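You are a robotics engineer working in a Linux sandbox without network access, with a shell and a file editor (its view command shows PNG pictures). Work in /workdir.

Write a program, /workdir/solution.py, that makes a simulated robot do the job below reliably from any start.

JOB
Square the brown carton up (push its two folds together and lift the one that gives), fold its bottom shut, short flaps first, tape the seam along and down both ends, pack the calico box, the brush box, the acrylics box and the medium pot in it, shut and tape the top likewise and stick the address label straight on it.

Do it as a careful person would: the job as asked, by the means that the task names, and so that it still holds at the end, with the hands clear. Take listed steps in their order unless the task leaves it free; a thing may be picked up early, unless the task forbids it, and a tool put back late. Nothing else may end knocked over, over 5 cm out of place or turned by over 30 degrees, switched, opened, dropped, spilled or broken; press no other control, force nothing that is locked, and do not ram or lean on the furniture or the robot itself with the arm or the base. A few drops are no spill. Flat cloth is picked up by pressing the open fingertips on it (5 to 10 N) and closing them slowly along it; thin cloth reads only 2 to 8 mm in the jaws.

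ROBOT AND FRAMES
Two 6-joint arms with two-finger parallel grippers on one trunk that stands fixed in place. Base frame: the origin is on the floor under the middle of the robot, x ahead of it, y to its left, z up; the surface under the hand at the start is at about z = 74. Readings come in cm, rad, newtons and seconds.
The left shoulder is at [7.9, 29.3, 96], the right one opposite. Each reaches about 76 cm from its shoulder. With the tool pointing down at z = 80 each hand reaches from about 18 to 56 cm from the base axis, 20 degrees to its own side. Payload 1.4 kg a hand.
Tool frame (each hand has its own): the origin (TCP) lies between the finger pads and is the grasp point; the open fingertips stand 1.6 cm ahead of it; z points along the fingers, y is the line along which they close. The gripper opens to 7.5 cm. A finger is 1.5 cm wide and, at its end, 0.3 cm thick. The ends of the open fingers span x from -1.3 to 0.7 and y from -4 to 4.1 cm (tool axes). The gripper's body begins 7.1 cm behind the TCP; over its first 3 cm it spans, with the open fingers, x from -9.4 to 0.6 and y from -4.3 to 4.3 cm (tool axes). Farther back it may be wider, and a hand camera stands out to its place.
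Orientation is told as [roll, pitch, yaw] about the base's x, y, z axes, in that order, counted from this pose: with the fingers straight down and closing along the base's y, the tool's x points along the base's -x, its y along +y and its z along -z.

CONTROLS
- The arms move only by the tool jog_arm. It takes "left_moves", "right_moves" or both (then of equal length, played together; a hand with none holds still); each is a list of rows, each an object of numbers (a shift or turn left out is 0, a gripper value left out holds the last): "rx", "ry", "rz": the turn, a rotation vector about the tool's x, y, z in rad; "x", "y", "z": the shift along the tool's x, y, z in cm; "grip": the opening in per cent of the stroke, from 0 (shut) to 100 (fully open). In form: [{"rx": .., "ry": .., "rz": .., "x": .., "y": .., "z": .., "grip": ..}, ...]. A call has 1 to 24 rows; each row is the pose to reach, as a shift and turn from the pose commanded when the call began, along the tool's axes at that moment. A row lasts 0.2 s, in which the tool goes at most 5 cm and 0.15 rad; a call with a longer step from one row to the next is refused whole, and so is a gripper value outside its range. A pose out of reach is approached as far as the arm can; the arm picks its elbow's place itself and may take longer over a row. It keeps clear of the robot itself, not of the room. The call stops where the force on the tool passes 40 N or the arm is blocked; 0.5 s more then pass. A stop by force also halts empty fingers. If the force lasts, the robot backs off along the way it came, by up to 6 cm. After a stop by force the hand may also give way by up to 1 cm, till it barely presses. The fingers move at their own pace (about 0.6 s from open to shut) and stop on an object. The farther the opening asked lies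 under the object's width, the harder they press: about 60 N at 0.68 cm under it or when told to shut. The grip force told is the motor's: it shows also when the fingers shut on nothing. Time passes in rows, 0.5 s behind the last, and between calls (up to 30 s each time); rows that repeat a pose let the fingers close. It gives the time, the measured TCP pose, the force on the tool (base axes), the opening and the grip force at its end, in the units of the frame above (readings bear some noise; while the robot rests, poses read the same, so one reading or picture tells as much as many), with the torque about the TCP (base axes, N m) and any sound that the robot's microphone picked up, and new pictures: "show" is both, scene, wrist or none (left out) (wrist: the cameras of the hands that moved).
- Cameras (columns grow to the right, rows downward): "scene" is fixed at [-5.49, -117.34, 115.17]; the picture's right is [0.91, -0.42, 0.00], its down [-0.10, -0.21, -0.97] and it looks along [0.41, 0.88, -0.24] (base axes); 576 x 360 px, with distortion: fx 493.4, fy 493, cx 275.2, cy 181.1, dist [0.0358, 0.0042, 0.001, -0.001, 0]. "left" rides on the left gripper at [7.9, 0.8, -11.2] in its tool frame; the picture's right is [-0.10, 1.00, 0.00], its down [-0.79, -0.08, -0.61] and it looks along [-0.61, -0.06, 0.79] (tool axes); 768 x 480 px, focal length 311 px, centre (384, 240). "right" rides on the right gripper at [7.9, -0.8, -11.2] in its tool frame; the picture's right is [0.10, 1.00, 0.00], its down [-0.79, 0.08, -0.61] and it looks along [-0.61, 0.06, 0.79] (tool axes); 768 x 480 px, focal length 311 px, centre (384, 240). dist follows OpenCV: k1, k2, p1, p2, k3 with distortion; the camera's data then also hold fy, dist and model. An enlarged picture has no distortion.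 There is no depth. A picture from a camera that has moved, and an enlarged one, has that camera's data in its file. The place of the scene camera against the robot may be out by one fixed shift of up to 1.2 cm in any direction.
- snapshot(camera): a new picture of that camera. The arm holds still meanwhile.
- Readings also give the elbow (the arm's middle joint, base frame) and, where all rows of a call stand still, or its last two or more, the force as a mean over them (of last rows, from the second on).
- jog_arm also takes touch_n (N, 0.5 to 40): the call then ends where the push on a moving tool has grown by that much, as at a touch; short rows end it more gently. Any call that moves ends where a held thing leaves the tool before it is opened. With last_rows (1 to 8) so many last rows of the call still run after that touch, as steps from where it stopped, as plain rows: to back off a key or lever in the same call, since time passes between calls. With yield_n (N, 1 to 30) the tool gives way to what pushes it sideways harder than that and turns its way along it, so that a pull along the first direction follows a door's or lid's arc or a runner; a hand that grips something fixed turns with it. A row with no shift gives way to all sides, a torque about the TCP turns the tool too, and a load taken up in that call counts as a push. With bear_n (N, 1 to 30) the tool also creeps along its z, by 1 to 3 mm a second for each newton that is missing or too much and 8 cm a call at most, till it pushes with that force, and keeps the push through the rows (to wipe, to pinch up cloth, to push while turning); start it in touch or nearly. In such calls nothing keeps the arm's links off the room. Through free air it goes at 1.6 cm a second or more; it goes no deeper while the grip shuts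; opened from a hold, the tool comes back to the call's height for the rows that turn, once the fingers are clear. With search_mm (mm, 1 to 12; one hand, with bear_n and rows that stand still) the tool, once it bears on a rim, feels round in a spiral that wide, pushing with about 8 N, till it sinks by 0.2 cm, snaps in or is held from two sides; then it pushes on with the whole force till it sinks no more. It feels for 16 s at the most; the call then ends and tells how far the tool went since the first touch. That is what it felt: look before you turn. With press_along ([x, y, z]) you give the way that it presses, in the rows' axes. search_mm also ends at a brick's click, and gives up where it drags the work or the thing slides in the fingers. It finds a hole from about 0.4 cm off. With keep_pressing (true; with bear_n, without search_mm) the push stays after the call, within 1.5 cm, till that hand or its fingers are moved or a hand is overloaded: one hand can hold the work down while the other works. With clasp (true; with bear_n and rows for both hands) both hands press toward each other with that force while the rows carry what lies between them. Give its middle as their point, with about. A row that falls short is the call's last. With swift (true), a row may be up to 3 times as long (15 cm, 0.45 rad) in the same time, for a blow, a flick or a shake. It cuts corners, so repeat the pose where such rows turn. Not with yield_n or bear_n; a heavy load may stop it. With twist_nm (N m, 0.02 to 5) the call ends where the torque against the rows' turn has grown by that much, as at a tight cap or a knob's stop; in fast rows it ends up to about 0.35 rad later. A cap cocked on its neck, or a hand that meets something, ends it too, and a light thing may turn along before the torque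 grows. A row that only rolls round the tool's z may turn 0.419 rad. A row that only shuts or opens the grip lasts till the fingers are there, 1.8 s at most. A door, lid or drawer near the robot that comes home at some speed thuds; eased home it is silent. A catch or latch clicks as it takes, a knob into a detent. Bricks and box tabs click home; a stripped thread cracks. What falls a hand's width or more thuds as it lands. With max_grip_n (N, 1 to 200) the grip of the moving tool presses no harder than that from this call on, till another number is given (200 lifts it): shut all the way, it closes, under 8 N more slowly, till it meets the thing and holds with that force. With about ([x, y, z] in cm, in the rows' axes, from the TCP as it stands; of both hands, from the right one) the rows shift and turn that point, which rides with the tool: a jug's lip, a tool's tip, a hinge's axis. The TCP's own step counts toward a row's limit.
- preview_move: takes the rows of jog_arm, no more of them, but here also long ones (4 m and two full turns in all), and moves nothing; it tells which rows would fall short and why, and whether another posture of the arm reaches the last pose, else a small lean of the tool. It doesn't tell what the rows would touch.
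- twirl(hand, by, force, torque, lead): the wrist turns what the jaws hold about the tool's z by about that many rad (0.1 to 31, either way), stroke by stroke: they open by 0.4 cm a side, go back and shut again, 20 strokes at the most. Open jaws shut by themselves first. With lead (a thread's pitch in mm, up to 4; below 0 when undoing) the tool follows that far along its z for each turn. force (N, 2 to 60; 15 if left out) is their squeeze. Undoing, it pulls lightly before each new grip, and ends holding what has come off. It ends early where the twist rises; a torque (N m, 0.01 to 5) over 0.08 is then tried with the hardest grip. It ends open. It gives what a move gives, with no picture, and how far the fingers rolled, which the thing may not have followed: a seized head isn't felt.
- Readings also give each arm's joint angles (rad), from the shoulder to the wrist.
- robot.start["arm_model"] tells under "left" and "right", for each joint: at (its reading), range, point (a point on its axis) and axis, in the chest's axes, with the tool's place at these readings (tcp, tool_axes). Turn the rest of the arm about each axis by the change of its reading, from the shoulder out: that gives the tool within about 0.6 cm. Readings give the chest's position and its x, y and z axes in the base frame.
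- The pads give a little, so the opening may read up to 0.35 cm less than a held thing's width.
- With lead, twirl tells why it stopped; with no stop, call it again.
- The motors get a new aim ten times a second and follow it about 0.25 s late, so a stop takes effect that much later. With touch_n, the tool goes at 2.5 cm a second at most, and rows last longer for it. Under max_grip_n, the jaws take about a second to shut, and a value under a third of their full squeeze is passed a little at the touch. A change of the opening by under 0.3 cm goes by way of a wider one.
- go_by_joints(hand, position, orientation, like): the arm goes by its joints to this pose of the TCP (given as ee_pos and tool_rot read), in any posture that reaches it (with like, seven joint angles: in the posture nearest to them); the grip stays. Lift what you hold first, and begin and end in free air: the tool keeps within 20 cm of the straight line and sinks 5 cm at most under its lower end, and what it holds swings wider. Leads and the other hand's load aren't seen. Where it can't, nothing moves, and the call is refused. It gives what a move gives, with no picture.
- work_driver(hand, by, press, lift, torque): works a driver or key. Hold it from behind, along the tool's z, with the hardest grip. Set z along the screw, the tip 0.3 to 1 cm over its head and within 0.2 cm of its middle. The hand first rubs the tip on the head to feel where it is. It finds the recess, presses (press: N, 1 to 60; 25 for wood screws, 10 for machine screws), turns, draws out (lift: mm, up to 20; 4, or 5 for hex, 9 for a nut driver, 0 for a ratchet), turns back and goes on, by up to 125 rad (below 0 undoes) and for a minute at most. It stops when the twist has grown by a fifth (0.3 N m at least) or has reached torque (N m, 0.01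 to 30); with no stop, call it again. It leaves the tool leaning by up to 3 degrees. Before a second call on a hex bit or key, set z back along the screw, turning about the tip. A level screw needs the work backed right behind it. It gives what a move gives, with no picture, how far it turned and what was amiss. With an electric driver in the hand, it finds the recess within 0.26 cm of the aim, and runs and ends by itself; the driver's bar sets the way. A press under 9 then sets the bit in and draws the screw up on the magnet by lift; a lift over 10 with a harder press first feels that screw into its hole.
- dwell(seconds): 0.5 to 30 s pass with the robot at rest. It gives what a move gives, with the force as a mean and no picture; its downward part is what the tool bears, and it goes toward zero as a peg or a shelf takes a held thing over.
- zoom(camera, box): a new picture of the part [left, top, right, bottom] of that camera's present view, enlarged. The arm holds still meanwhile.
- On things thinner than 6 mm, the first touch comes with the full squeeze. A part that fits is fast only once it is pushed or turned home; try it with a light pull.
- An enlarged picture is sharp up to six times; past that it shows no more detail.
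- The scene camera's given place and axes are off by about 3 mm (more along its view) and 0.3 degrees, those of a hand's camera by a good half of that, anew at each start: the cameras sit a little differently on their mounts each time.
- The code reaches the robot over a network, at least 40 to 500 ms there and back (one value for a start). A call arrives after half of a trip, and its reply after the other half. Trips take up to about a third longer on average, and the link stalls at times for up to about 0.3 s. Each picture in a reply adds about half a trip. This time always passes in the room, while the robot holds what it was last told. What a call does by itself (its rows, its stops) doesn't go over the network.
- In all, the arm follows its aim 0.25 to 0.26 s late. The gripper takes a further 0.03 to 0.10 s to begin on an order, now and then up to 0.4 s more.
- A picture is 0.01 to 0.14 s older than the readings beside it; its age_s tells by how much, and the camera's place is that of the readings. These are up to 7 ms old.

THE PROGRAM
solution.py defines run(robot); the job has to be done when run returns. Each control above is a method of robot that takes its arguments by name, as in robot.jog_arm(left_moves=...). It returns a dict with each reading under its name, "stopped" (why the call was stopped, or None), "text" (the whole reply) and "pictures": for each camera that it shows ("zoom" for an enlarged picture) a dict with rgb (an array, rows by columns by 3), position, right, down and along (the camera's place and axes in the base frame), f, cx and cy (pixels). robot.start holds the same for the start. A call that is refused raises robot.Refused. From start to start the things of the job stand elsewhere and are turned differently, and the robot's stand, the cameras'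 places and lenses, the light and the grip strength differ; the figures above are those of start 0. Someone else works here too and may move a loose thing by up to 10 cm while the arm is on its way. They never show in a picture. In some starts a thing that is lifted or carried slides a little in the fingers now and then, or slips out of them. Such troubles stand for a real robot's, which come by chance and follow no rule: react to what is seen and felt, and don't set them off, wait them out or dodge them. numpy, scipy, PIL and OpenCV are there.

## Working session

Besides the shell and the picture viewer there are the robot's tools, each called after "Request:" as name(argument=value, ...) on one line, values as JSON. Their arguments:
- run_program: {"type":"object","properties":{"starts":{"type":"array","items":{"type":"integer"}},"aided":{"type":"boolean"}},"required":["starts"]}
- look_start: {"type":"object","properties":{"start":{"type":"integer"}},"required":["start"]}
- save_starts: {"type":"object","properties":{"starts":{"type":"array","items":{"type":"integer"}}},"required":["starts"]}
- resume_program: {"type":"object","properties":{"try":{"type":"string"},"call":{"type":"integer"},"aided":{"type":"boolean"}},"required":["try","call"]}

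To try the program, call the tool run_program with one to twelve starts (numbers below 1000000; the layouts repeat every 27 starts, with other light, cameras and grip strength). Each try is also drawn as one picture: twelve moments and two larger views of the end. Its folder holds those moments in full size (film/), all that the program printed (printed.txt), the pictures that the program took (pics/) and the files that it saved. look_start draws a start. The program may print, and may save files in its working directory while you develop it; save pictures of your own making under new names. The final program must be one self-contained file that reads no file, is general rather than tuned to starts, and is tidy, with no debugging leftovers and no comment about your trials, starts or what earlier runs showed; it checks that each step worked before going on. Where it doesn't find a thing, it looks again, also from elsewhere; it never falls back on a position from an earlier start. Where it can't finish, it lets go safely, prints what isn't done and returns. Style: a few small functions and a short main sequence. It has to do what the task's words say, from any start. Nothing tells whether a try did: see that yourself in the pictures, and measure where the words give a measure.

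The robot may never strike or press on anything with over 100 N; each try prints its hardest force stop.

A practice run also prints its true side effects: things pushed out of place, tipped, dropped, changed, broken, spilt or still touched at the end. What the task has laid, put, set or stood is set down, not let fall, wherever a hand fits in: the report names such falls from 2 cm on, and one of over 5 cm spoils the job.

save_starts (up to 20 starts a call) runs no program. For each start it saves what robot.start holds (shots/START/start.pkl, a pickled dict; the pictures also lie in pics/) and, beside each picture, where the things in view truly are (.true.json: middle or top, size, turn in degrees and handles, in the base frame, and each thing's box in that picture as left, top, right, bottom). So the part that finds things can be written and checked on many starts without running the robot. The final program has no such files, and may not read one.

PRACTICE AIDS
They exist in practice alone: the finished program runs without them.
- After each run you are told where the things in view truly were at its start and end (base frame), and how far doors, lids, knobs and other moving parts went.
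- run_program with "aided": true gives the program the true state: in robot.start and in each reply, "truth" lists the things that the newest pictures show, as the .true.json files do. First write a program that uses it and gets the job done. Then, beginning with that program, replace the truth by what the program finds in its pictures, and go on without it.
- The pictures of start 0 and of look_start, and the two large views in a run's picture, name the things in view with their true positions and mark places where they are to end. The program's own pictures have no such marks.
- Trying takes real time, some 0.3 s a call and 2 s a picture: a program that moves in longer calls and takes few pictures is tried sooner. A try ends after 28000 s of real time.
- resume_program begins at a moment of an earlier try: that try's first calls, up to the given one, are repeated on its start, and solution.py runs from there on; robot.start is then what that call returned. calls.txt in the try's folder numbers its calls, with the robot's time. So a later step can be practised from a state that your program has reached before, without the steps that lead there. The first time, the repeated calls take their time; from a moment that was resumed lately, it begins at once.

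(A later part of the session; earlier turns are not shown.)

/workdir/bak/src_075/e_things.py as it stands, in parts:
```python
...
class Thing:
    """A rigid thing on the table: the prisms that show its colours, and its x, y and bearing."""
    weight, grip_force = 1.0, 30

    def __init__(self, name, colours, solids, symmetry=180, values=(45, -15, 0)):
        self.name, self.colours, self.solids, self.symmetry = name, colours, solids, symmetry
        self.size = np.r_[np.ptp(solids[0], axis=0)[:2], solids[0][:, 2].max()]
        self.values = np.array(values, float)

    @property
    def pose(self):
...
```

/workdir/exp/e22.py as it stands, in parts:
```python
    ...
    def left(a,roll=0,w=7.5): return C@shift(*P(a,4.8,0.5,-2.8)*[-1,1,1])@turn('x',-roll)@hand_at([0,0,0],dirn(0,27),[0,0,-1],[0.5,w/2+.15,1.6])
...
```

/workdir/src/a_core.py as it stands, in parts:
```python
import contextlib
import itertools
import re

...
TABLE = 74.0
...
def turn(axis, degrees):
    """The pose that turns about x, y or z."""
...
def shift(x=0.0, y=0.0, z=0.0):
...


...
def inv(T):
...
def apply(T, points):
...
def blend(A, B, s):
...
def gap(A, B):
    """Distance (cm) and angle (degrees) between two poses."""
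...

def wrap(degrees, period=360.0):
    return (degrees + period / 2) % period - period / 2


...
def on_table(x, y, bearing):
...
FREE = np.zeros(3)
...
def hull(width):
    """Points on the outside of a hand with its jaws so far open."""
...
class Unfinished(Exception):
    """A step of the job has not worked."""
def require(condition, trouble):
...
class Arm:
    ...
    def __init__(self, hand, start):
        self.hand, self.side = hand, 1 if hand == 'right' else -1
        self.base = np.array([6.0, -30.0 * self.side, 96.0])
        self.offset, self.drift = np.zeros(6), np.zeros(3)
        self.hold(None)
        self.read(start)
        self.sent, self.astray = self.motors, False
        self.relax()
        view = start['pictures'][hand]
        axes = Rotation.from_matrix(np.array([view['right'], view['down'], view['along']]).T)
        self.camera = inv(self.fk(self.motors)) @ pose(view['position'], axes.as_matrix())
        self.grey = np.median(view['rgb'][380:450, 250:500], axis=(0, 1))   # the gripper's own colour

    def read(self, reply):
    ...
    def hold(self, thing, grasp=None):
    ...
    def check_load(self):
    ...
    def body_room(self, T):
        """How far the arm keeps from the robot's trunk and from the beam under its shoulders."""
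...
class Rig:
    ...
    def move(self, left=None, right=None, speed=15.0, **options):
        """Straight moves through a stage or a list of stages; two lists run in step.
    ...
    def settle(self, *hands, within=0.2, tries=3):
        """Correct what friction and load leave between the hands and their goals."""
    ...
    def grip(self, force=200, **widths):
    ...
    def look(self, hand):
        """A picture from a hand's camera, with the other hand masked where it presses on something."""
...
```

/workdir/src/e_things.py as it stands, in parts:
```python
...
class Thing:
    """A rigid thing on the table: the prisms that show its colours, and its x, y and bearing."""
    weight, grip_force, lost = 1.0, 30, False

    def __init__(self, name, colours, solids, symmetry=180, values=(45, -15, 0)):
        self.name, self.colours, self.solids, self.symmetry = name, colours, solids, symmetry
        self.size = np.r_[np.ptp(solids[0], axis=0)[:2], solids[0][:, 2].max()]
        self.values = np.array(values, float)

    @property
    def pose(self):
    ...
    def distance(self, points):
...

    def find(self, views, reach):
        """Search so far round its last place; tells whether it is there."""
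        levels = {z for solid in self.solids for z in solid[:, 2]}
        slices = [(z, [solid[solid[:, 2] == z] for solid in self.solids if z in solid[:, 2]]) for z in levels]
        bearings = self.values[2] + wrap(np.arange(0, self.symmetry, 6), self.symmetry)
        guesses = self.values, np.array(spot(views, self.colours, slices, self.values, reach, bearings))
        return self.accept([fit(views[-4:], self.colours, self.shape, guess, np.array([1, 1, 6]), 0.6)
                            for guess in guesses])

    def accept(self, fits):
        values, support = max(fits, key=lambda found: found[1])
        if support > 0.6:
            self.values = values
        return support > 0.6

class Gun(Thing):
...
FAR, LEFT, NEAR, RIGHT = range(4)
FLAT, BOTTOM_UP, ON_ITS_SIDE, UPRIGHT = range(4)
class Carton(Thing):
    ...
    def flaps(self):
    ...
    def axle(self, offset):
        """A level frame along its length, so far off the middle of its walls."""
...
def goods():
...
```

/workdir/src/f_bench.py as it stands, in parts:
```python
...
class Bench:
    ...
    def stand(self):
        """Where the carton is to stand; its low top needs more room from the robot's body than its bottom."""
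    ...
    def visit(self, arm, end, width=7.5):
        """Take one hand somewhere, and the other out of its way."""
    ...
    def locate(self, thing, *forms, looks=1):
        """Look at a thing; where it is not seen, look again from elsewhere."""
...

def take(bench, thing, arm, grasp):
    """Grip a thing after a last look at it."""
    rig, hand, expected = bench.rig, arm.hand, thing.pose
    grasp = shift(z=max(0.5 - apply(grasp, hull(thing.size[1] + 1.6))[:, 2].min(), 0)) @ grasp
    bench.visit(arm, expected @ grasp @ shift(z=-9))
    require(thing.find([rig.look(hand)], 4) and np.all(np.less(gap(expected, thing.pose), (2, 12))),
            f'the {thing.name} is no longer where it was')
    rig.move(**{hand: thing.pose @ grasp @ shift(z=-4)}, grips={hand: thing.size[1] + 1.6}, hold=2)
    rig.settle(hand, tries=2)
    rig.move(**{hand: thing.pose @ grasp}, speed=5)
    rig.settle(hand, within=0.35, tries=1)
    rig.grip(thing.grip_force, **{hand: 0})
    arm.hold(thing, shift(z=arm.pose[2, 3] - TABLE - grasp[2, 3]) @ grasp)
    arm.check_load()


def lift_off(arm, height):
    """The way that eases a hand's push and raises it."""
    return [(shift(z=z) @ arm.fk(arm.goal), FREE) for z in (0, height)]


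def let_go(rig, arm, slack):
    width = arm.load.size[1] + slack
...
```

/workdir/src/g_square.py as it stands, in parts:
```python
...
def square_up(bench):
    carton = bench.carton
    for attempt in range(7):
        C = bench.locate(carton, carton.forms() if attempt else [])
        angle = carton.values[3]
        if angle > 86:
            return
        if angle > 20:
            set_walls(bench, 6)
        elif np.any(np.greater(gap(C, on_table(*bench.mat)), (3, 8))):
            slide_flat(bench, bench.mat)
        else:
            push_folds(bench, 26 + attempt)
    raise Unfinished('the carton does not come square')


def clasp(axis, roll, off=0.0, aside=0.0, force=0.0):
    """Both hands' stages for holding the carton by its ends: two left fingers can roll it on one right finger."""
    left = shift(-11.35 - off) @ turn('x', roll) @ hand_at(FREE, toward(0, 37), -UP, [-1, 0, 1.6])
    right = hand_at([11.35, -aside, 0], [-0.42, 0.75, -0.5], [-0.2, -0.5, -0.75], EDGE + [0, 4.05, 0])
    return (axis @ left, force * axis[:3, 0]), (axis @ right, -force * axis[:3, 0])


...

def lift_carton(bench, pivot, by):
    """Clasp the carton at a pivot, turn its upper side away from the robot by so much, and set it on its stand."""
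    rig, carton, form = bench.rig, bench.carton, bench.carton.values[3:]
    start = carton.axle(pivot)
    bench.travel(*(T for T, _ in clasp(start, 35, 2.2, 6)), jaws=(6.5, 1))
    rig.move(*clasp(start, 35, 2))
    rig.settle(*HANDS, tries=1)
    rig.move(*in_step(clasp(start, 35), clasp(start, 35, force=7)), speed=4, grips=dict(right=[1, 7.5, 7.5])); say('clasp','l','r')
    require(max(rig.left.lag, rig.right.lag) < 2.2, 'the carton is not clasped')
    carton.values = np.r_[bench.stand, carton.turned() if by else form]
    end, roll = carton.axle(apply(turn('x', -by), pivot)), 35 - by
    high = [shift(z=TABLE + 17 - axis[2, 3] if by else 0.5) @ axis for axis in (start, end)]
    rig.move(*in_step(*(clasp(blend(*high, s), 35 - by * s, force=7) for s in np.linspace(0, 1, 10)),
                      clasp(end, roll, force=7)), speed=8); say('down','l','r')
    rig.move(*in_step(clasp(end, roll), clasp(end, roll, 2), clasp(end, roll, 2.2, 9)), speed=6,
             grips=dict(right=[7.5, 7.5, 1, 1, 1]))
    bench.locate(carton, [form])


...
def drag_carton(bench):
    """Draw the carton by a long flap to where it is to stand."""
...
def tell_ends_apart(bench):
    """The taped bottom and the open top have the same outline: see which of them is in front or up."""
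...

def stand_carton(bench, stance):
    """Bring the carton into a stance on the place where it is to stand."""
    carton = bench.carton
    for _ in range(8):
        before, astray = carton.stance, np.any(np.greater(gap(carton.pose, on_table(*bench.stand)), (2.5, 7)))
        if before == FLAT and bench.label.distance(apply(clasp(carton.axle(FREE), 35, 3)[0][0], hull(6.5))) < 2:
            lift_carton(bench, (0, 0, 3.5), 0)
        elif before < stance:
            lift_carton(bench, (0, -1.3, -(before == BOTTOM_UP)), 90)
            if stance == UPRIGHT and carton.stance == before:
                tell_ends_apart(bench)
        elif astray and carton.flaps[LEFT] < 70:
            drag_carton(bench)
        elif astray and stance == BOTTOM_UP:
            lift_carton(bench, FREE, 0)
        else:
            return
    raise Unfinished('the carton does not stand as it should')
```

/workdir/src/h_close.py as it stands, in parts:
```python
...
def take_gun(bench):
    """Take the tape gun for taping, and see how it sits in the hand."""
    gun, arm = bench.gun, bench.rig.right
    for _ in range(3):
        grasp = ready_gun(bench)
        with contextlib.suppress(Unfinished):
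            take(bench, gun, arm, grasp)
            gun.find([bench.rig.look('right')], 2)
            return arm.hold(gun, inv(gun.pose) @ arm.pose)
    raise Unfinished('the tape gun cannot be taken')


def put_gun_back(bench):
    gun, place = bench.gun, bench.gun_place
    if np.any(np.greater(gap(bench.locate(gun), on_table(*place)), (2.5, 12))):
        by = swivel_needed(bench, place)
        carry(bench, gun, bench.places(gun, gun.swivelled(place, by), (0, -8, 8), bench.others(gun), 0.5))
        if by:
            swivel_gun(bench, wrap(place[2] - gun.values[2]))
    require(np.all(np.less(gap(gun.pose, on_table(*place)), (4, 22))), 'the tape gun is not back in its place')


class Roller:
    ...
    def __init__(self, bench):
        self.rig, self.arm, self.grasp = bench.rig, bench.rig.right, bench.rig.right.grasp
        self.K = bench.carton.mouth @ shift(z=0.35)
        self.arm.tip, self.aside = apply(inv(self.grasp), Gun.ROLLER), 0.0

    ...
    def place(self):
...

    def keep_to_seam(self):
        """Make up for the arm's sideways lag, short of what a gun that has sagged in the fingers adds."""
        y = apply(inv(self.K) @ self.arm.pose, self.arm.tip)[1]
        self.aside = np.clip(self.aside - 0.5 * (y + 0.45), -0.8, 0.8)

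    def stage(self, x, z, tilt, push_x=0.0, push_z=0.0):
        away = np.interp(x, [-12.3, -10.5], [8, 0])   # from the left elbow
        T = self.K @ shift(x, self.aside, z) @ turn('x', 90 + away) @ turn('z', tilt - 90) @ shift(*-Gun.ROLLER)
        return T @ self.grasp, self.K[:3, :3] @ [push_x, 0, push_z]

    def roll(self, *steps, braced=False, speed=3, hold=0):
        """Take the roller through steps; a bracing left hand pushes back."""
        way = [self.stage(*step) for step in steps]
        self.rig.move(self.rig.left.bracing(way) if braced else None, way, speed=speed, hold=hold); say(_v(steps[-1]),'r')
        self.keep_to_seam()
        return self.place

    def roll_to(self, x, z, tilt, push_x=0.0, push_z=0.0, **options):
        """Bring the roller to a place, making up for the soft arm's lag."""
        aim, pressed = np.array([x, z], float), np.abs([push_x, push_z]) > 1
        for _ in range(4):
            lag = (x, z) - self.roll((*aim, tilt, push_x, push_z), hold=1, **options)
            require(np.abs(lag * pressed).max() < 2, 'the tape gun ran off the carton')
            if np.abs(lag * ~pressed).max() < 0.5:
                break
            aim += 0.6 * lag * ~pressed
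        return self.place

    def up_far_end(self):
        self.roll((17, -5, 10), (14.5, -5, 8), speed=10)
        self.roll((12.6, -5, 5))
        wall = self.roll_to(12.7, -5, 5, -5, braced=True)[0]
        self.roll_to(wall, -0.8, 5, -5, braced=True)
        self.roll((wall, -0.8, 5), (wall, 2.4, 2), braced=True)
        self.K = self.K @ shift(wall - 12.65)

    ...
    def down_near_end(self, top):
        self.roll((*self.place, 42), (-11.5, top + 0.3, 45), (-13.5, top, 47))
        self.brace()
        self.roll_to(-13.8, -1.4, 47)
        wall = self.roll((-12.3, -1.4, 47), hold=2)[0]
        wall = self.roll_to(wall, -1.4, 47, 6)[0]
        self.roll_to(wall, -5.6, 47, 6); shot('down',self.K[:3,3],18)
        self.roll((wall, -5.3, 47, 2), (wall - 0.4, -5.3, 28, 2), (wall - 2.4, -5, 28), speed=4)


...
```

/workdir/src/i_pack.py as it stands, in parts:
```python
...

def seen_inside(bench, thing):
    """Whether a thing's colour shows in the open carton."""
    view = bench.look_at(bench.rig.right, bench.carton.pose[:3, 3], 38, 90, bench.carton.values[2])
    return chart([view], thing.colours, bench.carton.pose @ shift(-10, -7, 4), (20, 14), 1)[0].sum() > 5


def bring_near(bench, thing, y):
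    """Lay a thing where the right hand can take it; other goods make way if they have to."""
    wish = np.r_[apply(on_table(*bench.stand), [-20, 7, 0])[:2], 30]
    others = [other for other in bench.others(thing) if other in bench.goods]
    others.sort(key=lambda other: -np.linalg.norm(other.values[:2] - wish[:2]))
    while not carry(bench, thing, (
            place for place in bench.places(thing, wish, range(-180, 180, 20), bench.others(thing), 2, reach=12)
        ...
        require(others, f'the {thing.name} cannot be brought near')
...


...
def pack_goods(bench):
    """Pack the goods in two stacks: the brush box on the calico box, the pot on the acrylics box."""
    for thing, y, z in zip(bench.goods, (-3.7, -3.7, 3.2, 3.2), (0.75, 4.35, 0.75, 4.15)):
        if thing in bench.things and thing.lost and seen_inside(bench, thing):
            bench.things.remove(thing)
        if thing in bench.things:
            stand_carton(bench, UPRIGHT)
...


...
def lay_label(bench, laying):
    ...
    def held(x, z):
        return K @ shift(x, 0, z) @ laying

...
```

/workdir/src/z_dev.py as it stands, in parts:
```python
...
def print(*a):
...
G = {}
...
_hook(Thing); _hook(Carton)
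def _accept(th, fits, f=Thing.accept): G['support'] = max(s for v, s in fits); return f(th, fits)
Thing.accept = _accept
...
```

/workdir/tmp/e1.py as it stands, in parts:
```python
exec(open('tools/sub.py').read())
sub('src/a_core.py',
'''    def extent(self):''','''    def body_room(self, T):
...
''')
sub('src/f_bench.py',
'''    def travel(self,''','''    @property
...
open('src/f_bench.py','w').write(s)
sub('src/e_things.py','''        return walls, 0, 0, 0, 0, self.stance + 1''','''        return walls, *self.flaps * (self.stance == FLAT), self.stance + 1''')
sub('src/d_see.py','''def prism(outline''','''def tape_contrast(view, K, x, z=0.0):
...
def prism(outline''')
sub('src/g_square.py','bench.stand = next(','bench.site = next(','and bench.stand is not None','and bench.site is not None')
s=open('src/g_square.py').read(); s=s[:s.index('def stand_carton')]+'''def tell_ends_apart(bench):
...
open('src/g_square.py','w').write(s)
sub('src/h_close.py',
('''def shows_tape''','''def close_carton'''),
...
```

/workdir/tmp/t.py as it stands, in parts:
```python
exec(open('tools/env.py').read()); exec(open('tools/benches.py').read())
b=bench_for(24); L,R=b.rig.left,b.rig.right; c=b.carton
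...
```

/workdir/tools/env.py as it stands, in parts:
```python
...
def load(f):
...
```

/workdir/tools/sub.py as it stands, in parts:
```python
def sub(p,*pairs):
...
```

View /workdir/tmp/a.png

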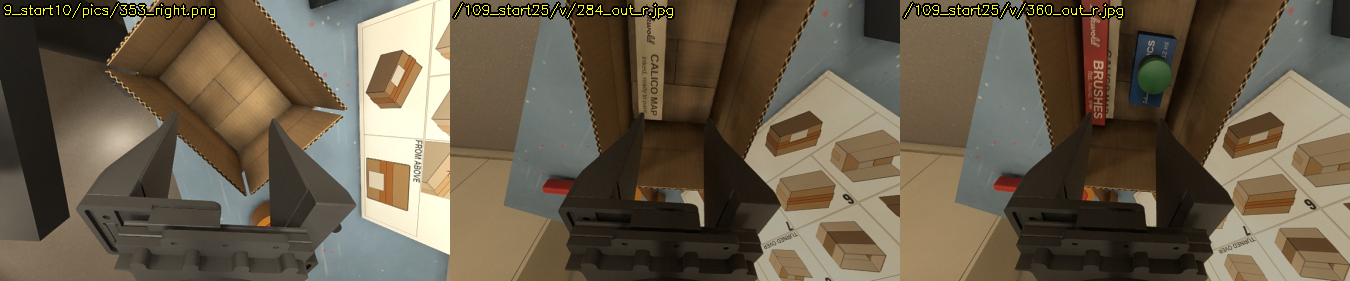

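```bash
cd /workdir && cp -r src bak/src_109 && cat tools/sub.py && cat > tmp/e.py <<'P'
exec(open('tools/sub.py').read())
sub('src/a_core.py',
"""            self.hold(None)
            thing.lost = True
""","""            thing.values = np.r_[(self.pose @ inv(self.grasp))[:2, 3], thing.values[2]]
            self.hold(None)
""")
sub('src/e_things.py',
"weight, grip_force, lost = 1.0, 30, False","weight, grip_force = 1.0, 30",
"def find(self, views, reach):","def find(self, views, reach, least=0.6):",
"""                            for guess in guesses])

    def accept(self, fits):
        values, support = max(fits, key=lambda found: found[1])
        if support > 0.6:
            self.values = values
        return support > 0.6""","""                            for guess in guesses], least)

    def accept(self, fits, least=0.6):
        values, support = max(fits, key=lambda found: found[1])
        if support > least:
            self.values = values
        return support > least""")
sub('src/z_dev.py',
"def _accept(th, fits, f=Thing.accept): G['support'] = max(s for v, s in fits); return f(th, fits)",
"def _accept(th, fits, least=.6, f=Thing.accept): G['support'] = max(s for v, s in fits); return f(th, fits, least)")
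sub('src/f_bench.py',
('def take(bench','def lift_off'),
'''def take(bench, thing, arm, grasp):
    """Grip a thing, watching it on the way down."""
    rig, hand, expected = bench.rig, arm.hand, thing.pose
    grasp = shift(z=max(0.5 - apply(grasp, hull(thing.size[1] + 1.6))[:, 2].min(), 0)) @ grasp

    def watch(least):
        require(thing.find([rig.look(hand)], 5, least) and np.all(np.less(gap(expected, thing.pose), (2, 12))),
                f'the {thing.name} is no longer where it was')
    bench.visit(arm, expected @ grasp @ shift(z=-9))
    watch(0.6)
    T = thing.pose @ grasp
    rig.move(**{hand: T @ shift(z=-4)}, grips={hand: thing.size[1] + 1.6}, hold=2)
    rig.settle(hand, tries=2)
    watch(0.4)
    rig.move(**{hand: T}, speed=5)
    rig.settle(hand, within=0.35, tries=1)
    rig.grip(thing.grip_force, **{hand: 0})
    arm.hold(thing, shift(z=arm.pose[2, 3] - TABLE - grasp[2, 3]) @ grasp)
    arm.check_load()


''')
sub('src/g_square.py',
'''def lift_carton(bench, pivot, by):''','''def lift_carton(bench, pivot, roll, by=0):''',
"clasp(start, 35, 2.2, 6)","clasp(start, roll, 2.2, 6)",
"clasp(start, 35, 2))","clasp(start, roll, 2))",
"clasp(start, 35), clasp(start, 35, force=7)","clasp(start, roll), clasp(start, roll, force=7)",
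"end, roll = carton.axle(apply(turn('x', -by), pivot)), 35 - by","end, last = carton.axle(apply(turn('x', -by), pivot)), roll - by",
"35 - by * s","roll - by * s",
"clasp(end, roll, force=7)","clasp(end, last, force=7)",
"clasp(end, roll), clasp(end, roll, 2), clasp(end, roll, 2.2, 9)","clasp(end, last), clasp(end, last, 2), clasp(end, last, 2.2, 9)",
('        if before == FLAT and',"    raise Unfinished('the carton does not stand"),
'''        hand = clasp(carton.axle(FREE), 35, 3)[0][0]
        if before == FLAT and bench.label.distance(apply(hand, hull(6.5))) < 2:
            lift_carton(bench, (0, 0, 3.5), 35)
        elif before < stance and bench.rig.left.body_room(hand) > 5.5:
            lift_carton(bench, BALANCE[before], 35, 90)
            if stance == UPRIGHT and carton.stance == before:
                tell_ends_apart(bench)
        elif before == stance and astray and carton.flaps[LEFT] < 70:
            drag_carton(bench)
        elif before < stance or astray:
            lift_carton(bench, (0, 2, 1), 0)
        else:
            return
''',
"def clasp(axis","BALANCE = {FLAT: (0, -1.3, 0), BOTTOM_UP: (0, -0.3, -1.6), ON_ITS_SIDE: (0, -1.3, 0)}\n\n\ndef clasp(axis")
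sub('src/h_close.py',
"""            gun.find([bench.rig.look('right')], 2)
            return arm.hold(gun, inv(gun.pose) @ arm.pose)
""","""            seen = gun.pose
            if gun.find([bench.rig.look('right')], 2, 0.36) and gap(seen, gun.pose)[0] < 1.8:
                return arm.hold(gun, inv(blend(seen, gun.pose, 0.5)) @ arm.pose)
            let_go(bench.rig, arm, 3)
""",
"self.K = bench.carton.mouth @ shift(z=0.35)\n        self.arm.tip, self.aside = apply(inv(self.grasp), Gun.ROLLER), 0.0",
"self.K = bench.carton.mouth @ shift(0, 0.3, 0.35)   # the gun's weight bends the wrist aside\n        self.arm.tip = apply(inv(self.grasp), Gun.ROLLER)",
('    def keep_to_seam','    def stage'),'',
"shift(x, self.aside, z)","shift(x, 0, z)",
"        self.keep_to_seam()\n","",
('        """Bring the roller to a place','    def up_far_end'),
'''        """Bring the roller to a place, making up for the soft arm's lag; pressed on, it does not roll back."""
        aim, pressed = np.array([x, z], float), np.abs([push_x, push_z]) > 1
        ahead = aim - self.place
        for _ in range(4):
            lag = (x, z) - self.roll((*aim, tilt, push_x, push_z), hold=1, **options)
            require(np.abs(lag).max() < 2.2, 'the tape gun ran off the carton')
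            lag *= ~pressed & ((lag * ahead > 0) | ~pressed.any())
            if np.abs(lag).max() < 0.5:
                break
            aim += 0.6 * lag
        return self.place

''',
"""        self.roll_to(-13.8, -1.4, 47)
        wall = self.roll((-12.3, -1.4, 47), hold=2)[0]
        wall = self.roll_to(wall, -1.4, 47, 6)[0]""","""        self.roll_to(-13.8, -2, 47)
        wall = self.roll((-12.5, -2.2, 47), hold=2)[0]
        wall = self.roll_to(wall, -1.7, 47, 6)[0]""")
sub('src/i_pack.py',
('def seen_inside','def bring_near'),
'''def fell_in(bench, thing):
    """Whether a thing was last known to be over the open carton and is nowhere else to be seen."""
    with contextlib.suppress(Unfinished):
        bench.locate(thing)
    return bench.carton.distance([thing.pose[:3, 3]]) < 0


''',
"""    for thing, y, z in zip(bench.goods, (-3.7, -3.7, 3.2, 3.2), (0.75, 4.35, 0.75, 4.15)):
        if thing in bench.things and thing.lost and seen_inside(bench, thing):
            bench.things.remove(thing)
""","""    for thing in bench.goods[::-1]:
        if thing in bench.things and fell_in(bench, thing):
            bench.things.remove(thing)
    for thing, y, z in zip(bench.goods, (-3.7, -3.7, 3.2, 3.2), (0.75, 4.35, 0.75, 4.15)):
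""")
P
python3 tmp/e.py; grep -n "carton.stance == before" -B3 -A3 src/g_square.py; grep -h "find tape g" runs/109_start*/out.txt | awk '{print}' | grep -E "s0\.[2-6]" | cut -c1-90 | sed 's/.*\(s0\.[0-9]*\).*err/\1/' | tr '\n' ';'
```

```text
def sub(p,*pairs):
    p='/workdir/'+p; s=open(p).read()
    for a,b in zip(pairs[::2],pairs[1::2]):
        if isinstance(a,tuple): i=s.index(a[0]); j=s.index(a[1],i) if a[1] else len(s); s=s[:i]+b+s[j:]; continue
        assert s.count(a)==1,(p,a,s.count(a)); s=s.replace(a,b)
    open(p,'w').write(s)
203-            lift_carton(bench, (0, 0, 3.5), 35)
204-        elif before < stance and bench.rig.left.body_room(hand) > 5.5:
205-            lift_carton(bench, BALANCE[before], 35, 90)
206:            if stance == UPRIGHT and carton.stance == before:
207-                tell_ends_apart(bench)
208-        elif before == stance and astray and carton.flaps[LEFT] < 70:
209-            drag_carton(bench)
s0.58 .1,.2,.9 ;s0.54 -.3,.2,.6 ;s0.29 -3.8,.2,1.1 ;s0.65 .1,-.4,2.0 ;s0.67 .3,-.5,1.0 ;s0.62 .3,-.7,1.0 ;s0.69 .4,-.7,1.6 ;s0.50 -.2,-.3,-1.6 ;s0.52 -.3,0,.1 ;s0.43 -.5,.1,-.2 ;s0.51 -.3,.2,-.2 ;s0.53 -.4,-.2,.5 ;
```

```bash
cd /workdir && python3 - <<'P'
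exec(open('tools/sub.py').read())
sub('src/h_close.py',"inv(blend(seen, gun.pose, 0.5))","inv(gun.pose)")
exec(open('tools/env.py').read())
S={}
acc=Thing.accept
def a(th,fits,least=.6): S['s']=max(s for v,s in fits); return acc(th,fits,least)
Thing.accept=a
for f in sorted(glob.glob('runs/109_start*/v/*_ftap.pkl')):
    v=load(f)
    if v.widths['right']>3 or v.hand!='right': continue
    g=Gun(); g.values=v.info[1].copy(); ok=g.find([v],2,.36); Gp=inv(g.pose)@v.poses['right']
    print(f[10:-9],f"{S['s']:.2f}",Gp[:3,3],round(np.degrees(np.arcsin(Gp[0,1])),1),end=' | ')
P
```

```text
tart10/v/191 0.71 [-6.25 -1.57  2.15] -0.5 | tart24/v/188 0.79 [-5.81 -1.82  2.5 ] -0.1 | tart25/v/181 0.58 [-5.54 -1.45  2.3 ] -2.1 | tart25/v/423 0.54 [-5.46 -1.42  3.22] -2.3 | tart32/v/152 0.78 [-5.56 -1.47  2.66] -2.2 | tart32/v/277 0.78 [-5.54 -1.47  2.74] -1.6 | tart32/v/519 0.75 [-5.83 -1.6   2.41] -1.3 | tart33/v/176 0.77 [-5.31 -1.67  2.72] -1.5 | tart42/v/186 0.71 [-5.82 -1.36  2.66] -1.8 | tart42/v/438 0.73 [-5.85 -1.48  2.5 ] -0.5 | tart43/v/151 0.29 [-4.5  -3.98  5.77] -2.8 | tart43/v/236 0.67 [-5.84 -1.17  2.44] -2.5 | tart43/v/474 0.67 [-5.73 -1.13  2.65] -2.1 | tart43/v/553 0.62 [-6.06 -1.17  1.95] -2.1 | tart43/v/629 0.70 [-5.69 -1.12  2.56] -1.7 | tart49/v/124 0.50 [-6.51 -1.29  2.54] -7.5 | tart49/v/212 0.52 [-5.73 -1.54  2.93] -1.2 | tart49/v/306 0.43 [-5.9  -1.44  2.8 ] -3.7 | tart49/v/399 0.51 [-5.4  -1.51  3.03] -1.3 | tart49/v/627 0.53 [-6.1  -1.57  2.82] -0.9 | 
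```

```bash
cd /workdir && python3 - <<'P'
exec(open('tools/sub.py').read())
sub('src/h_close.py',("            seen = gun.pose\n","    raise Unfinished('the tape gun cannot be taken')"),
'''            arm.hold(gun, inv(gun.pose) @ arm.pose)
            if gun.is_at(gun.pose, bench.rig.look('right')):
                return
            let_go(bench.rig, arm, 3)
''')
sub('src/e_things.py',"    def accept(self",'''    def is_at(self, T, view):
        """Whether a close view, which shows only a part of it, has it at a pose."""
        twin = copy.copy(self)
        return twin.find([view], 5, 0.36) and np.all(np.less(gap(T, twin.pose), (2, 12)))

    def accept(self''')
sub('src/a_core.py',"import contextlib\n","import contextlib\nimport copy\n")
sub('src/f_bench.py',('def take(bench','    rig.move(**{hand: T}, speed=5)'),
'''def take(bench, thing, arm, grasp):
    """Grip a thing, watching it on the way down."""
    rig, hand, expected, moved = bench.rig, arm.hand, thing.pose, f'the {thing.name} is no longer where it was'
    grasp = shift(z=max(0.5 - apply(grasp, hull(thing.size[1] + 1.6))[:, 2].min(), 0)) @ grasp
    bench.visit(arm, expected @ grasp @ shift(z=-9))
    require(thing.find([rig.look(hand)], 4) and close(expected, thing.pose, 2, 12), moved)
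    rig.move(**{hand: thing.pose @ grasp @ shift(z=-4)}, grips={hand: thing.size[1] + 1.6}, hold=2)
    rig.settle(hand, tries=2)
    require(thing.stays(rig.look(hand)), moved)
''',"rig.move(**{hand: T}, speed=5)","rig.move(**{hand: thing.pose @ grasp}, speed=5)")
sub('src/e_things.py',("    def is_at","    def accept"),'''    def stays(self, view):
        """Whether a close view, which shows only a part of it, still has it in its place."""
        twin = copy.copy(self)
        return twin.find([view], 5, 0.36) and close(self.pose, twin.pose, 2, 12)

''')
sub('src/h_close.py',"gun.is_at(gun.pose, bench.rig.look('right'))","gun.stays(bench.rig.look('right'))",
"if np.any(np.greater(gap(bench.locate(gun), on_table(*place)), (2.5, 12))):","if not close(bench.locate(gun), on_table(*place), 2.5, 12):",
"np.all(np.less(gap(gun.pose, on_table(*place)), (4, 22)))","close(gun.pose, on_table(*place), 4, 22)")
sub('src/g_square.py',"elif np.any(np.greater(gap(C, on_table(*bench.mat)), (3, 8))):","elif not close(C, on_table(*bench.mat), 3, 8):",
"np.any(np.greater(gap(carton.pose, on_table(*bench.stand)), (2.5, 7)))","not close(carton.pose, on_table(*bench.stand), 2.5, 7)")
sub('src/a_core.py',"def wrap(",'''def close(A, B, distance, angle):
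    return np.all(np.less(gap(A, B), (distance, angle)))


def wrap(''')
P
./go end; ./dryall 4 7 13 24 2>&1 | cut -c1-200 | head -30
```

```text
12:46:47
24 Mishap: the carton does not stand as it should.
24 at [115] close_carton>stand_carton
24 EXC Abort() experiment:2030 > steps:2028 > persevere:1823 > note_mishap:1957
close_carton>roll_right_flap lC n=3: 4: 0.1 body-carton4, 7: 0.1 body-carton4, 13: 0.1 body-carton4
lean roll_right_flap right n=1: 4: -9 
close_carton>bar_long_flaps>T LR n=3: 7: 1.7 tipA-body, 4: 1.8 tipA-body, 13: 1.9 tipA-body
close_carton>bar_long_flaps LR n=3: 4: 2.2 tipA-body, 7: 2.2 tipA-body, 13: 2.2 tipA-body
close_carton>bar_long_flaps lC n=3: 4: -0.2 body-carton4, 7: -0.2 body-carton4, 13: -0.2 body-carton4
roll_to>roll LR n=3: 4: 3.1 tipA-groller, 7: 3.1 tipA-groller, 13: 3.1 tipA-groller
lean along_seam left n=3: 4: -13 , 13: -11 , 7: -10 
run_tape>along_seam LR n=3: 4: 3.1 tipA-groller, 7: 3.1 tipA-groller, 13: 3.1 tipA-groller
down_near_end>roll rK n=3: 4: 2.0 motor-trunk, 7: 2.0 motor-trunk, 13: 2.0 motor-trunk
lean brace left n=1: 4: -9 
roll_to>roll rK n=3: 4: 1.7 motor-trunk, 7: 1.7 motor-trunk, 13: 1.7 motor-trunk
take>visit>T LR n=1: 4: 2.7 finB-j5
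brace blockl n=1: 7: 0.1 F20
carry>take lE n=1: 13: 0.4 finB-addre1
set_walls blockl n=1: 24: 0.2 F13
```

```bash
cd /workdir && python3 - <<'P'
exec(open('tools/sub.py').read())
sub('src/g_square.py',('def stand_carton',None),'''def stand_carton(bench, stance):
    """Bring the carton into a stance on the place where it is to stand."""
    carton = bench.carton
    for _ in range(8):
        before, astray = carton.stance, not close(carton.pose, on_table(*bench.stand), 2.5, 7)
        hand = clasp(carton.axle(FREE), 35, 3)[0][0]
        if before == FLAT and bench.label.distance(apply(hand, hull(6.5))) < 2:
            lift_carton(bench, (0, 0, 3.5), 35)
        elif before < stance and not (astray and bench.rig.left.body_room(hand) < 5.5):
            lift_carton(bench, BALANCE[before], 35, 90)
            if stance == UPRIGHT and carton.stance == before:
                tell_ends_apart(bench)
        elif not astray:
            return
        elif before == stance and carton.flaps[LEFT] < 70:
            drag_carton(bench)
        else:
            lift_carton(bench, (0, 2, 1), 0)
    raise Unfinished('the carton does not stand as it should')
''')
P
./go end; ./dryall 24 20 2>&1 | cut -c1-200 | grep -v "lC\|LR\|lean" | head -30
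```

```text
12:48:10
down_near_end>roll rK n=2: 20: 2.0 motor-trunk, 24: 2.0 motor-trunk
brace blockl n=2: 20: -0.1 F19, 24: 0.3 F21
roll_to>roll rK n=2: 20: 1.7 motor-trunk, 24: 1.7 motor-trunk
set_walls blockl n=1: 24: 0.2 F13
```

Request:
run_program(starts=[10,24,33,43,58,61,63,65,67,68,74,75], aided=true)

```text
start 10: the program ran to its end; ended at 1806 s after 668 calls; force stops 2, the hardest at 40 N; side effects: none; picture: runs/110_start10/film.png
truly, at the start (base frame, cm): brown carton middle [49.7, -22.2, 74.2], turned -78.0 degrees; calico box middle [43.6, -5.1, 75.8], turned 3.0 degrees; brown carton inside top [45.6, -23.0, 81.8], turned -78.0 degrees; brush box middle [44.4, 0.4, 75.0], turned 13.0 degrees; acrylics box middle [33.1, 7.5, 75.7], turned 5.0 degrees; medium pot middle [53.3, 13.7, 75.9], turned 61.0 degrees; address label middle [60.4, 4.8, 81.5], turned -70.0 degrees; brown carton left bottom flap middle [41.0, -20.4, 74.8], turned to 0.0 degrees (shut 90.0, open 0.0); brown carton front bottom flap middle [41.3, -23.9, 74.2], turned to 0.0 degrees (shut 90.0, open 0.0); brown carton left wall middle [49.0, -18.7, 74.8], turned to 2.0 degrees (shut 90.0, open 0.0); brown carton back bottom flap middle [44.3, -38.6, 75.1], turned to 0.0 degrees (shut 90.0, open 0.0); brown carton right bottom flap middle [45.4, -42.0, 74.4], turned to -0.0 degrees (shut 90.0, open 0.0); brown carton left top flap middle [57.1, -17.1, 74.8], turned to 0.0 degrees (shut 90.0, open 0.0); brown carton back wall middle [52.7, -36.9, 75.1], turned to 178.0 degrees (shut 90.0, open 0.0); brown carton front top flap middle [58.2, -20.4, 74.2], turned to 0.0 degrees (shut 90.0, open 0.0); label feeder middle [64.0, 6.1, 77.7], turned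 -70.0 degrees
truly, at the end (base frame, cm): brown carton middle [54.0, -11.1, 79.0], turned -39.0 degrees; address label middle [50.2, -14.0, 84.1], turned -128.0 degrees; red tape gun middle [70.9, -57.5, 76.9], turned -10.0 degrees; brown carton right wall middle [57.9, -24.2, 79.0], turned to 89.0 degrees (shut 90.0, open 0.0); brown carton right top flap middle [54.9, -21.8, 83.4], turned to 89.7 degrees (shut 90.0, open 0.0); brown carton back wall middle [44.4, -23.1, 79.0], turned to 91.0 degrees (shut 90.0, open 0.0); brown carton back top flap middle [46.9, -20.2, 83.8], turned to 89.7 degrees (shut 90.0, open 0.0); brown carton back bottom flap middle [46.9, -20.2, 74.2], turned to 90.0 degrees (shut 90.0, open 0.0); brown carton front top flap middle [51.6, -14.0, 83.9], turned to 88.9 degrees (shut 90.0, open 0.0)
truly, parts that move: brown carton left bottom flap turns from 90 (shut) to 0 (open) degrees: 0 at the start, 0 to 113.4 on the way, 89.7 at the end; brown carton front bottom flap turns from 90 (shut) to 0 (open) degrees: 0 at the start, 0 to 90.3 on the way, 89.9 at the end; brown carton left wall turns from 90 (shut) to 0 (open) degrees: 2 at the start, 2 to 92.4 on the way, 89 at the end; brown carton back bottom flap turns from 90 (shut) to 0 (open) degrees: 0 at the start, 0 to 90 on the way, 90 at the end; brown carton right bottom flap turns from 90 (shut) to 0 (open) degrees: -0 at the start, -0.4 to 113.1 on the way, 89.7 at the end; brown carton left top flap turns from 90 (shut) to 0 (open) degrees: 0 at the start, -0.8 to 112.7 on the way, 89.7 at the end; brown carton back wall turns from 90 (shut) to 0 (open) degrees: 178 at the start, 45 to 178 on the way, 91 at the end; brown carton front top flap turns from 90 (shut) to 0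 (open) degrees: 0 at the start, 0 to 88.9 on the way, 88.9 at the end

start 24: the program ran to its end; ended at 1079 s after 417 calls; force stops 0; side effects: none; picture: runs/110_start24/film.png
truly, at the start (base frame, cm): brown carton middle [53.8, -16.2, 74.2], turned -85.0 degrees; calico box middle [40.3, -0.6, 75.8], turned 12.0 degrees; brown carton inside top [49.6, -16.6, 81.8], turned -85.0 degrees; brush box middle [39.9, 4.5, 75.0], turned 8.0 degrees; acrylics box middle [43.7, 22.1, 75.7], turned 93.0 degrees; medium pot middle [28.4, 12.0, 75.9], turned -133.0 degrees; address label middle [54.6, 11.4, 81.5], turned -97.0 degrees; brown carton left bottom flap middle [45.3, -13.4, 74.8], turned to 0.0 degrees (shut 90.0, open 0.0); brown carton front bottom flap middle [45.2, -16.9, 74.2], turned to 0.0 degrees (shut 90.0, open 0.0); brown carton back bottom flap middle [46.4, -31.8, 75.1], turned to 0.0 degrees (shut 90.0, open 0.0); label feeder middle [58.4, 10.9, 77.7], turned -97.0 degrees; brown carton left wall middle [53.5, -12.7, 74.8], turned to 2.0 degrees (shut 90.0, open 0.0); brown carton right bottom flap middle [47.1, -35.3, 74.4], turned to -0.0 degrees (shut 90.0, open 0.0); brown carton back wall middle [55.0, -31.1, 75.1], turned to 178.0 degrees (shut 90.0, open 0.0); used round brush middle [20.6, 50.2, 84.1], turned -45.0 degrees; used flat brush middle [21.6, 50.6, 84.6], turned -45.0 degrees
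truly, at the end (base frame, cm): brown carton middle [51.3, -11.3, 79.0], turned -40.0 degrees; calico box middle [30.1, 18.6, 75.8], turned -2.0 degrees; brush box middle [39.9, 4.5, 75.0], turned 8.0 degrees; acrylics box middle [43.7, 22.1, 75.7], turned 93.0 degrees; medium pot middle [28.4, 11.9, 75.9], turned -133.0 degrees; address label middle [54.6, 11.4, 81.5], turned -97.0 degrees; used round brush middle [20.6, 50.2, 84.1], turned -45.0 degrees; used flat brush middle [21.6, 50.6, 84.6], turned -45.0 degrees; brown carton left wall middle [37.6, -9.8, 79.0], turned to 91.8 degrees (shut 90.0, open 0.0); used filbert brush middle [21.7, 51.8, 83.6], turned -45.0 degrees; label feeder middle [58.4, 10.9, 77.7], turned -97.0 degrees; brown carton left top flap middle [37.7, -9.8, 87.3], turned to 1.4 degrees (shut 90.0, open 0.0); brown brush pot middle [19.8, 52.3, 80.2], turned -45.0 degrees; brown carton front top flap middle [51.3, -11.3, 87.6], turned to 0.4 degrees (shut 90.0, open 0.0); brown carton back bottom flap middle [43.5, -19.8, 74.2], turned to 89.7 degrees (shut 90.0, open 0.0); brown carton back wall middle [41.1, -22.7, 79.1], turned to 88.2 degrees (shut 90.0, open 0.0)
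truly, parts that move: brown carton left bottom flap turns from 90 (shut) to 0 (open) degrees: 0 at the start, 0 to 107.3 on the way, 89.7 at the end; brown carton front bottom flap turns from 90 (shut) to 0 (open) degrees: 0 at the start, 0 to 90.3 on the way, 89.9 at the end; brown carton back bottom flap turns from 90 (shut) to 0 (open) degrees: 0 at the start, -0.6 to 90.3 on the way, 89.7 at the end; brown carton left wall turns from 90 (shut) to 0 (open) degrees: 2 at the start, 2 to 135 on the way, 91.8 at the end; brown carton right bottom flap turns from 90 (shut) to 0 (open) degrees: -0 at the start, -0 to 117.1 on the way, 89.7 at the end; brown carton back wall turns from 90 (shut) to 0 (open) degrees: 178 at the start, 45 to 178 on the way, 88.2 at the end; brown carton left top flap turns from 90 (shut) to 0 (open) degrees: 0 at the start, 0 to 3.9 on the way, 1.4 at the end; brown carton front top flap turns from 90 (shut) to 0 (open) degrees: 0 at the start, -1.9 to 2.6 on the way, 0.4 at the end

start 33: the program ran to its end; ended at 1416 s after 593 calls; force stops 0; side effects: none; picture: runs/110_start33/film.png
truly, at the start (base frame, cm): brown carton middle [54.5, -20.2, 74.2], turned -84.0 degrees; calico box middle [46.1, -2.7, 75.8], turned 11.0 degrees; brown carton inside top [50.3, -20.7, 81.8], turned -84.0 degrees; brush box middle [45.2, 1.6, 75.0], turned 8.0 degrees; acrylics box middle [37.4, 19.0, 75.7], turned 53.0 degrees; medium pot middle [41.9, 12.9, 75.9], turned -42.0 degrees; address label middle [58.1, 16.0, 81.5], turned -54.0 degrees; brown carton left bottom flap middle [45.9, -17.7, 74.8], turned to 0.0 degrees (shut 90.0, open 0.0); brown carton front bottom flap middle [45.9, -21.2, 74.2], turned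 to 0.0 degrees (shut 90.0, open 0.0); brown carton back bottom flap middle [47.6, -36.1, 75.1], turned to 0.0 degrees (shut 90.0, open 0.0); brown carton left wall middle [54.1, -16.7, 74.8], turned to 2.0 degrees (shut 90.0, open 0.0); brown carton right bottom flap middle [48.4, -39.5, 74.4], turned to -0.0 degrees (shut 90.0, open 0.0); label feeder middle [61.2, 18.3, 77.7], turned -54.0 degrees; brown carton back wall middle [56.2, -35.1, 75.1], turned to 178.0 degrees (shut 90.0, open 0.0); brown carton right wall middle [56.6, -38.6, 74.4], turned to 2.0 degrees (shut 90.0, open 0.0); brown carton left top flap middle [62.3, -15.8, 74.8], turned to 0.0 degrees (shut 90.0, open 0.0)
truly, at the end (base frame, cm): brown carton middle [53.0, -10.6, 79.0], turned -41.0 degrees; medium pot middle [47.7, 3.8, 75.9], turned -52.0 degrees; address label middle [49.3, -12.5, 84.0], turned -132.0 degrees; used round brush middle [27.6, 50.2, 84.1], turned -45.0 degrees; used flat brush middle [28.6, 50.6, 84.6], turned -45.0 degrees; used filbert brush middle [28.8, 51.8, 83.6], turned -45.0 degrees; brown brush pot middle [26.9, 52.3, 80.2], turned -45.0 degrees; brown carton back top flap middle [45.1, -19.0, 83.8], turned to 89.9 degrees (shut 90.0, open 0.0); brown carton back wall middle [42.6, -21.9, 79.0], turned to 88.8 degrees (shut 90.0, open 0.0); brown carton left top flap middle [42.2, -11.4, 83.4], turned to 89.8 degrees (shut 90.0, open 0.0); brown carton right top flap middle [53.4, -21.0, 83.4], turned to 89.8 degrees (shut 90.0, open 0.0); brown carton front top flap middle [50.4, -13.4, 83.8], turned to 90.1 degrees (shut 90.0, open 0.0); brown carton back bottom flap middle [45.1, -19.0, 74.2], turned to 90.0 degrees (shut 90.0, open 0.0); brown carton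 left wall middle [39.3, -8.9, 79.0], turned to 91.2 degrees (shut 90.0, open 0.0); brown carton right wall middle [56.2, -23.6, 79.0], turned to 91.2 degrees (shut 90.0, open 0.0)
truly, parts that move: brown carton left bottom flap turns from 90 (shut) to 0 (open) degrees: 0 at the start, 0 to 113.7 on the way, 89.7 at the end; brown carton front bottom flap turns from 90 (shut) to 0 (open) degrees: 0 at the start, 0 to 90.3 on the way, 90 at the end; brown carton back bottom flap turns from 90 (shut) to 0 (open) degrees: 0 at the start, -1.2 to 90.3 on the way, 90 at the end; brown carton left wall turns from 90 (shut) to 0 (open) degrees: 2 at the start, 2 to 135 on the way, 91.2 at the end; brown carton right bottom flap turns from 90 (shut) to 0 (open) degrees: -0 at the start, -0 to 117.2 on the way, 89.7 at the end; brown carton back wall turns from 90 (shut) to 0 (open) degrees: 178 at the start, 45 to 178 on the way, 88.8 at the end; brown carton right wall turns from 90 (shut) to 0 (open) degrees: 2 at the start, 2 to 135 on the way, 91.2 at the end; brown carton left top flap turns from 90 (shut) to 0 (open) degrees: 0 at the start, 0 to 111.5 on the way, 89.8 at the end

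start 43: the program ran to its end; ended at 1294 s after 547 calls; force stops 0; side effects: none; picture: runs/110_start43/film.png
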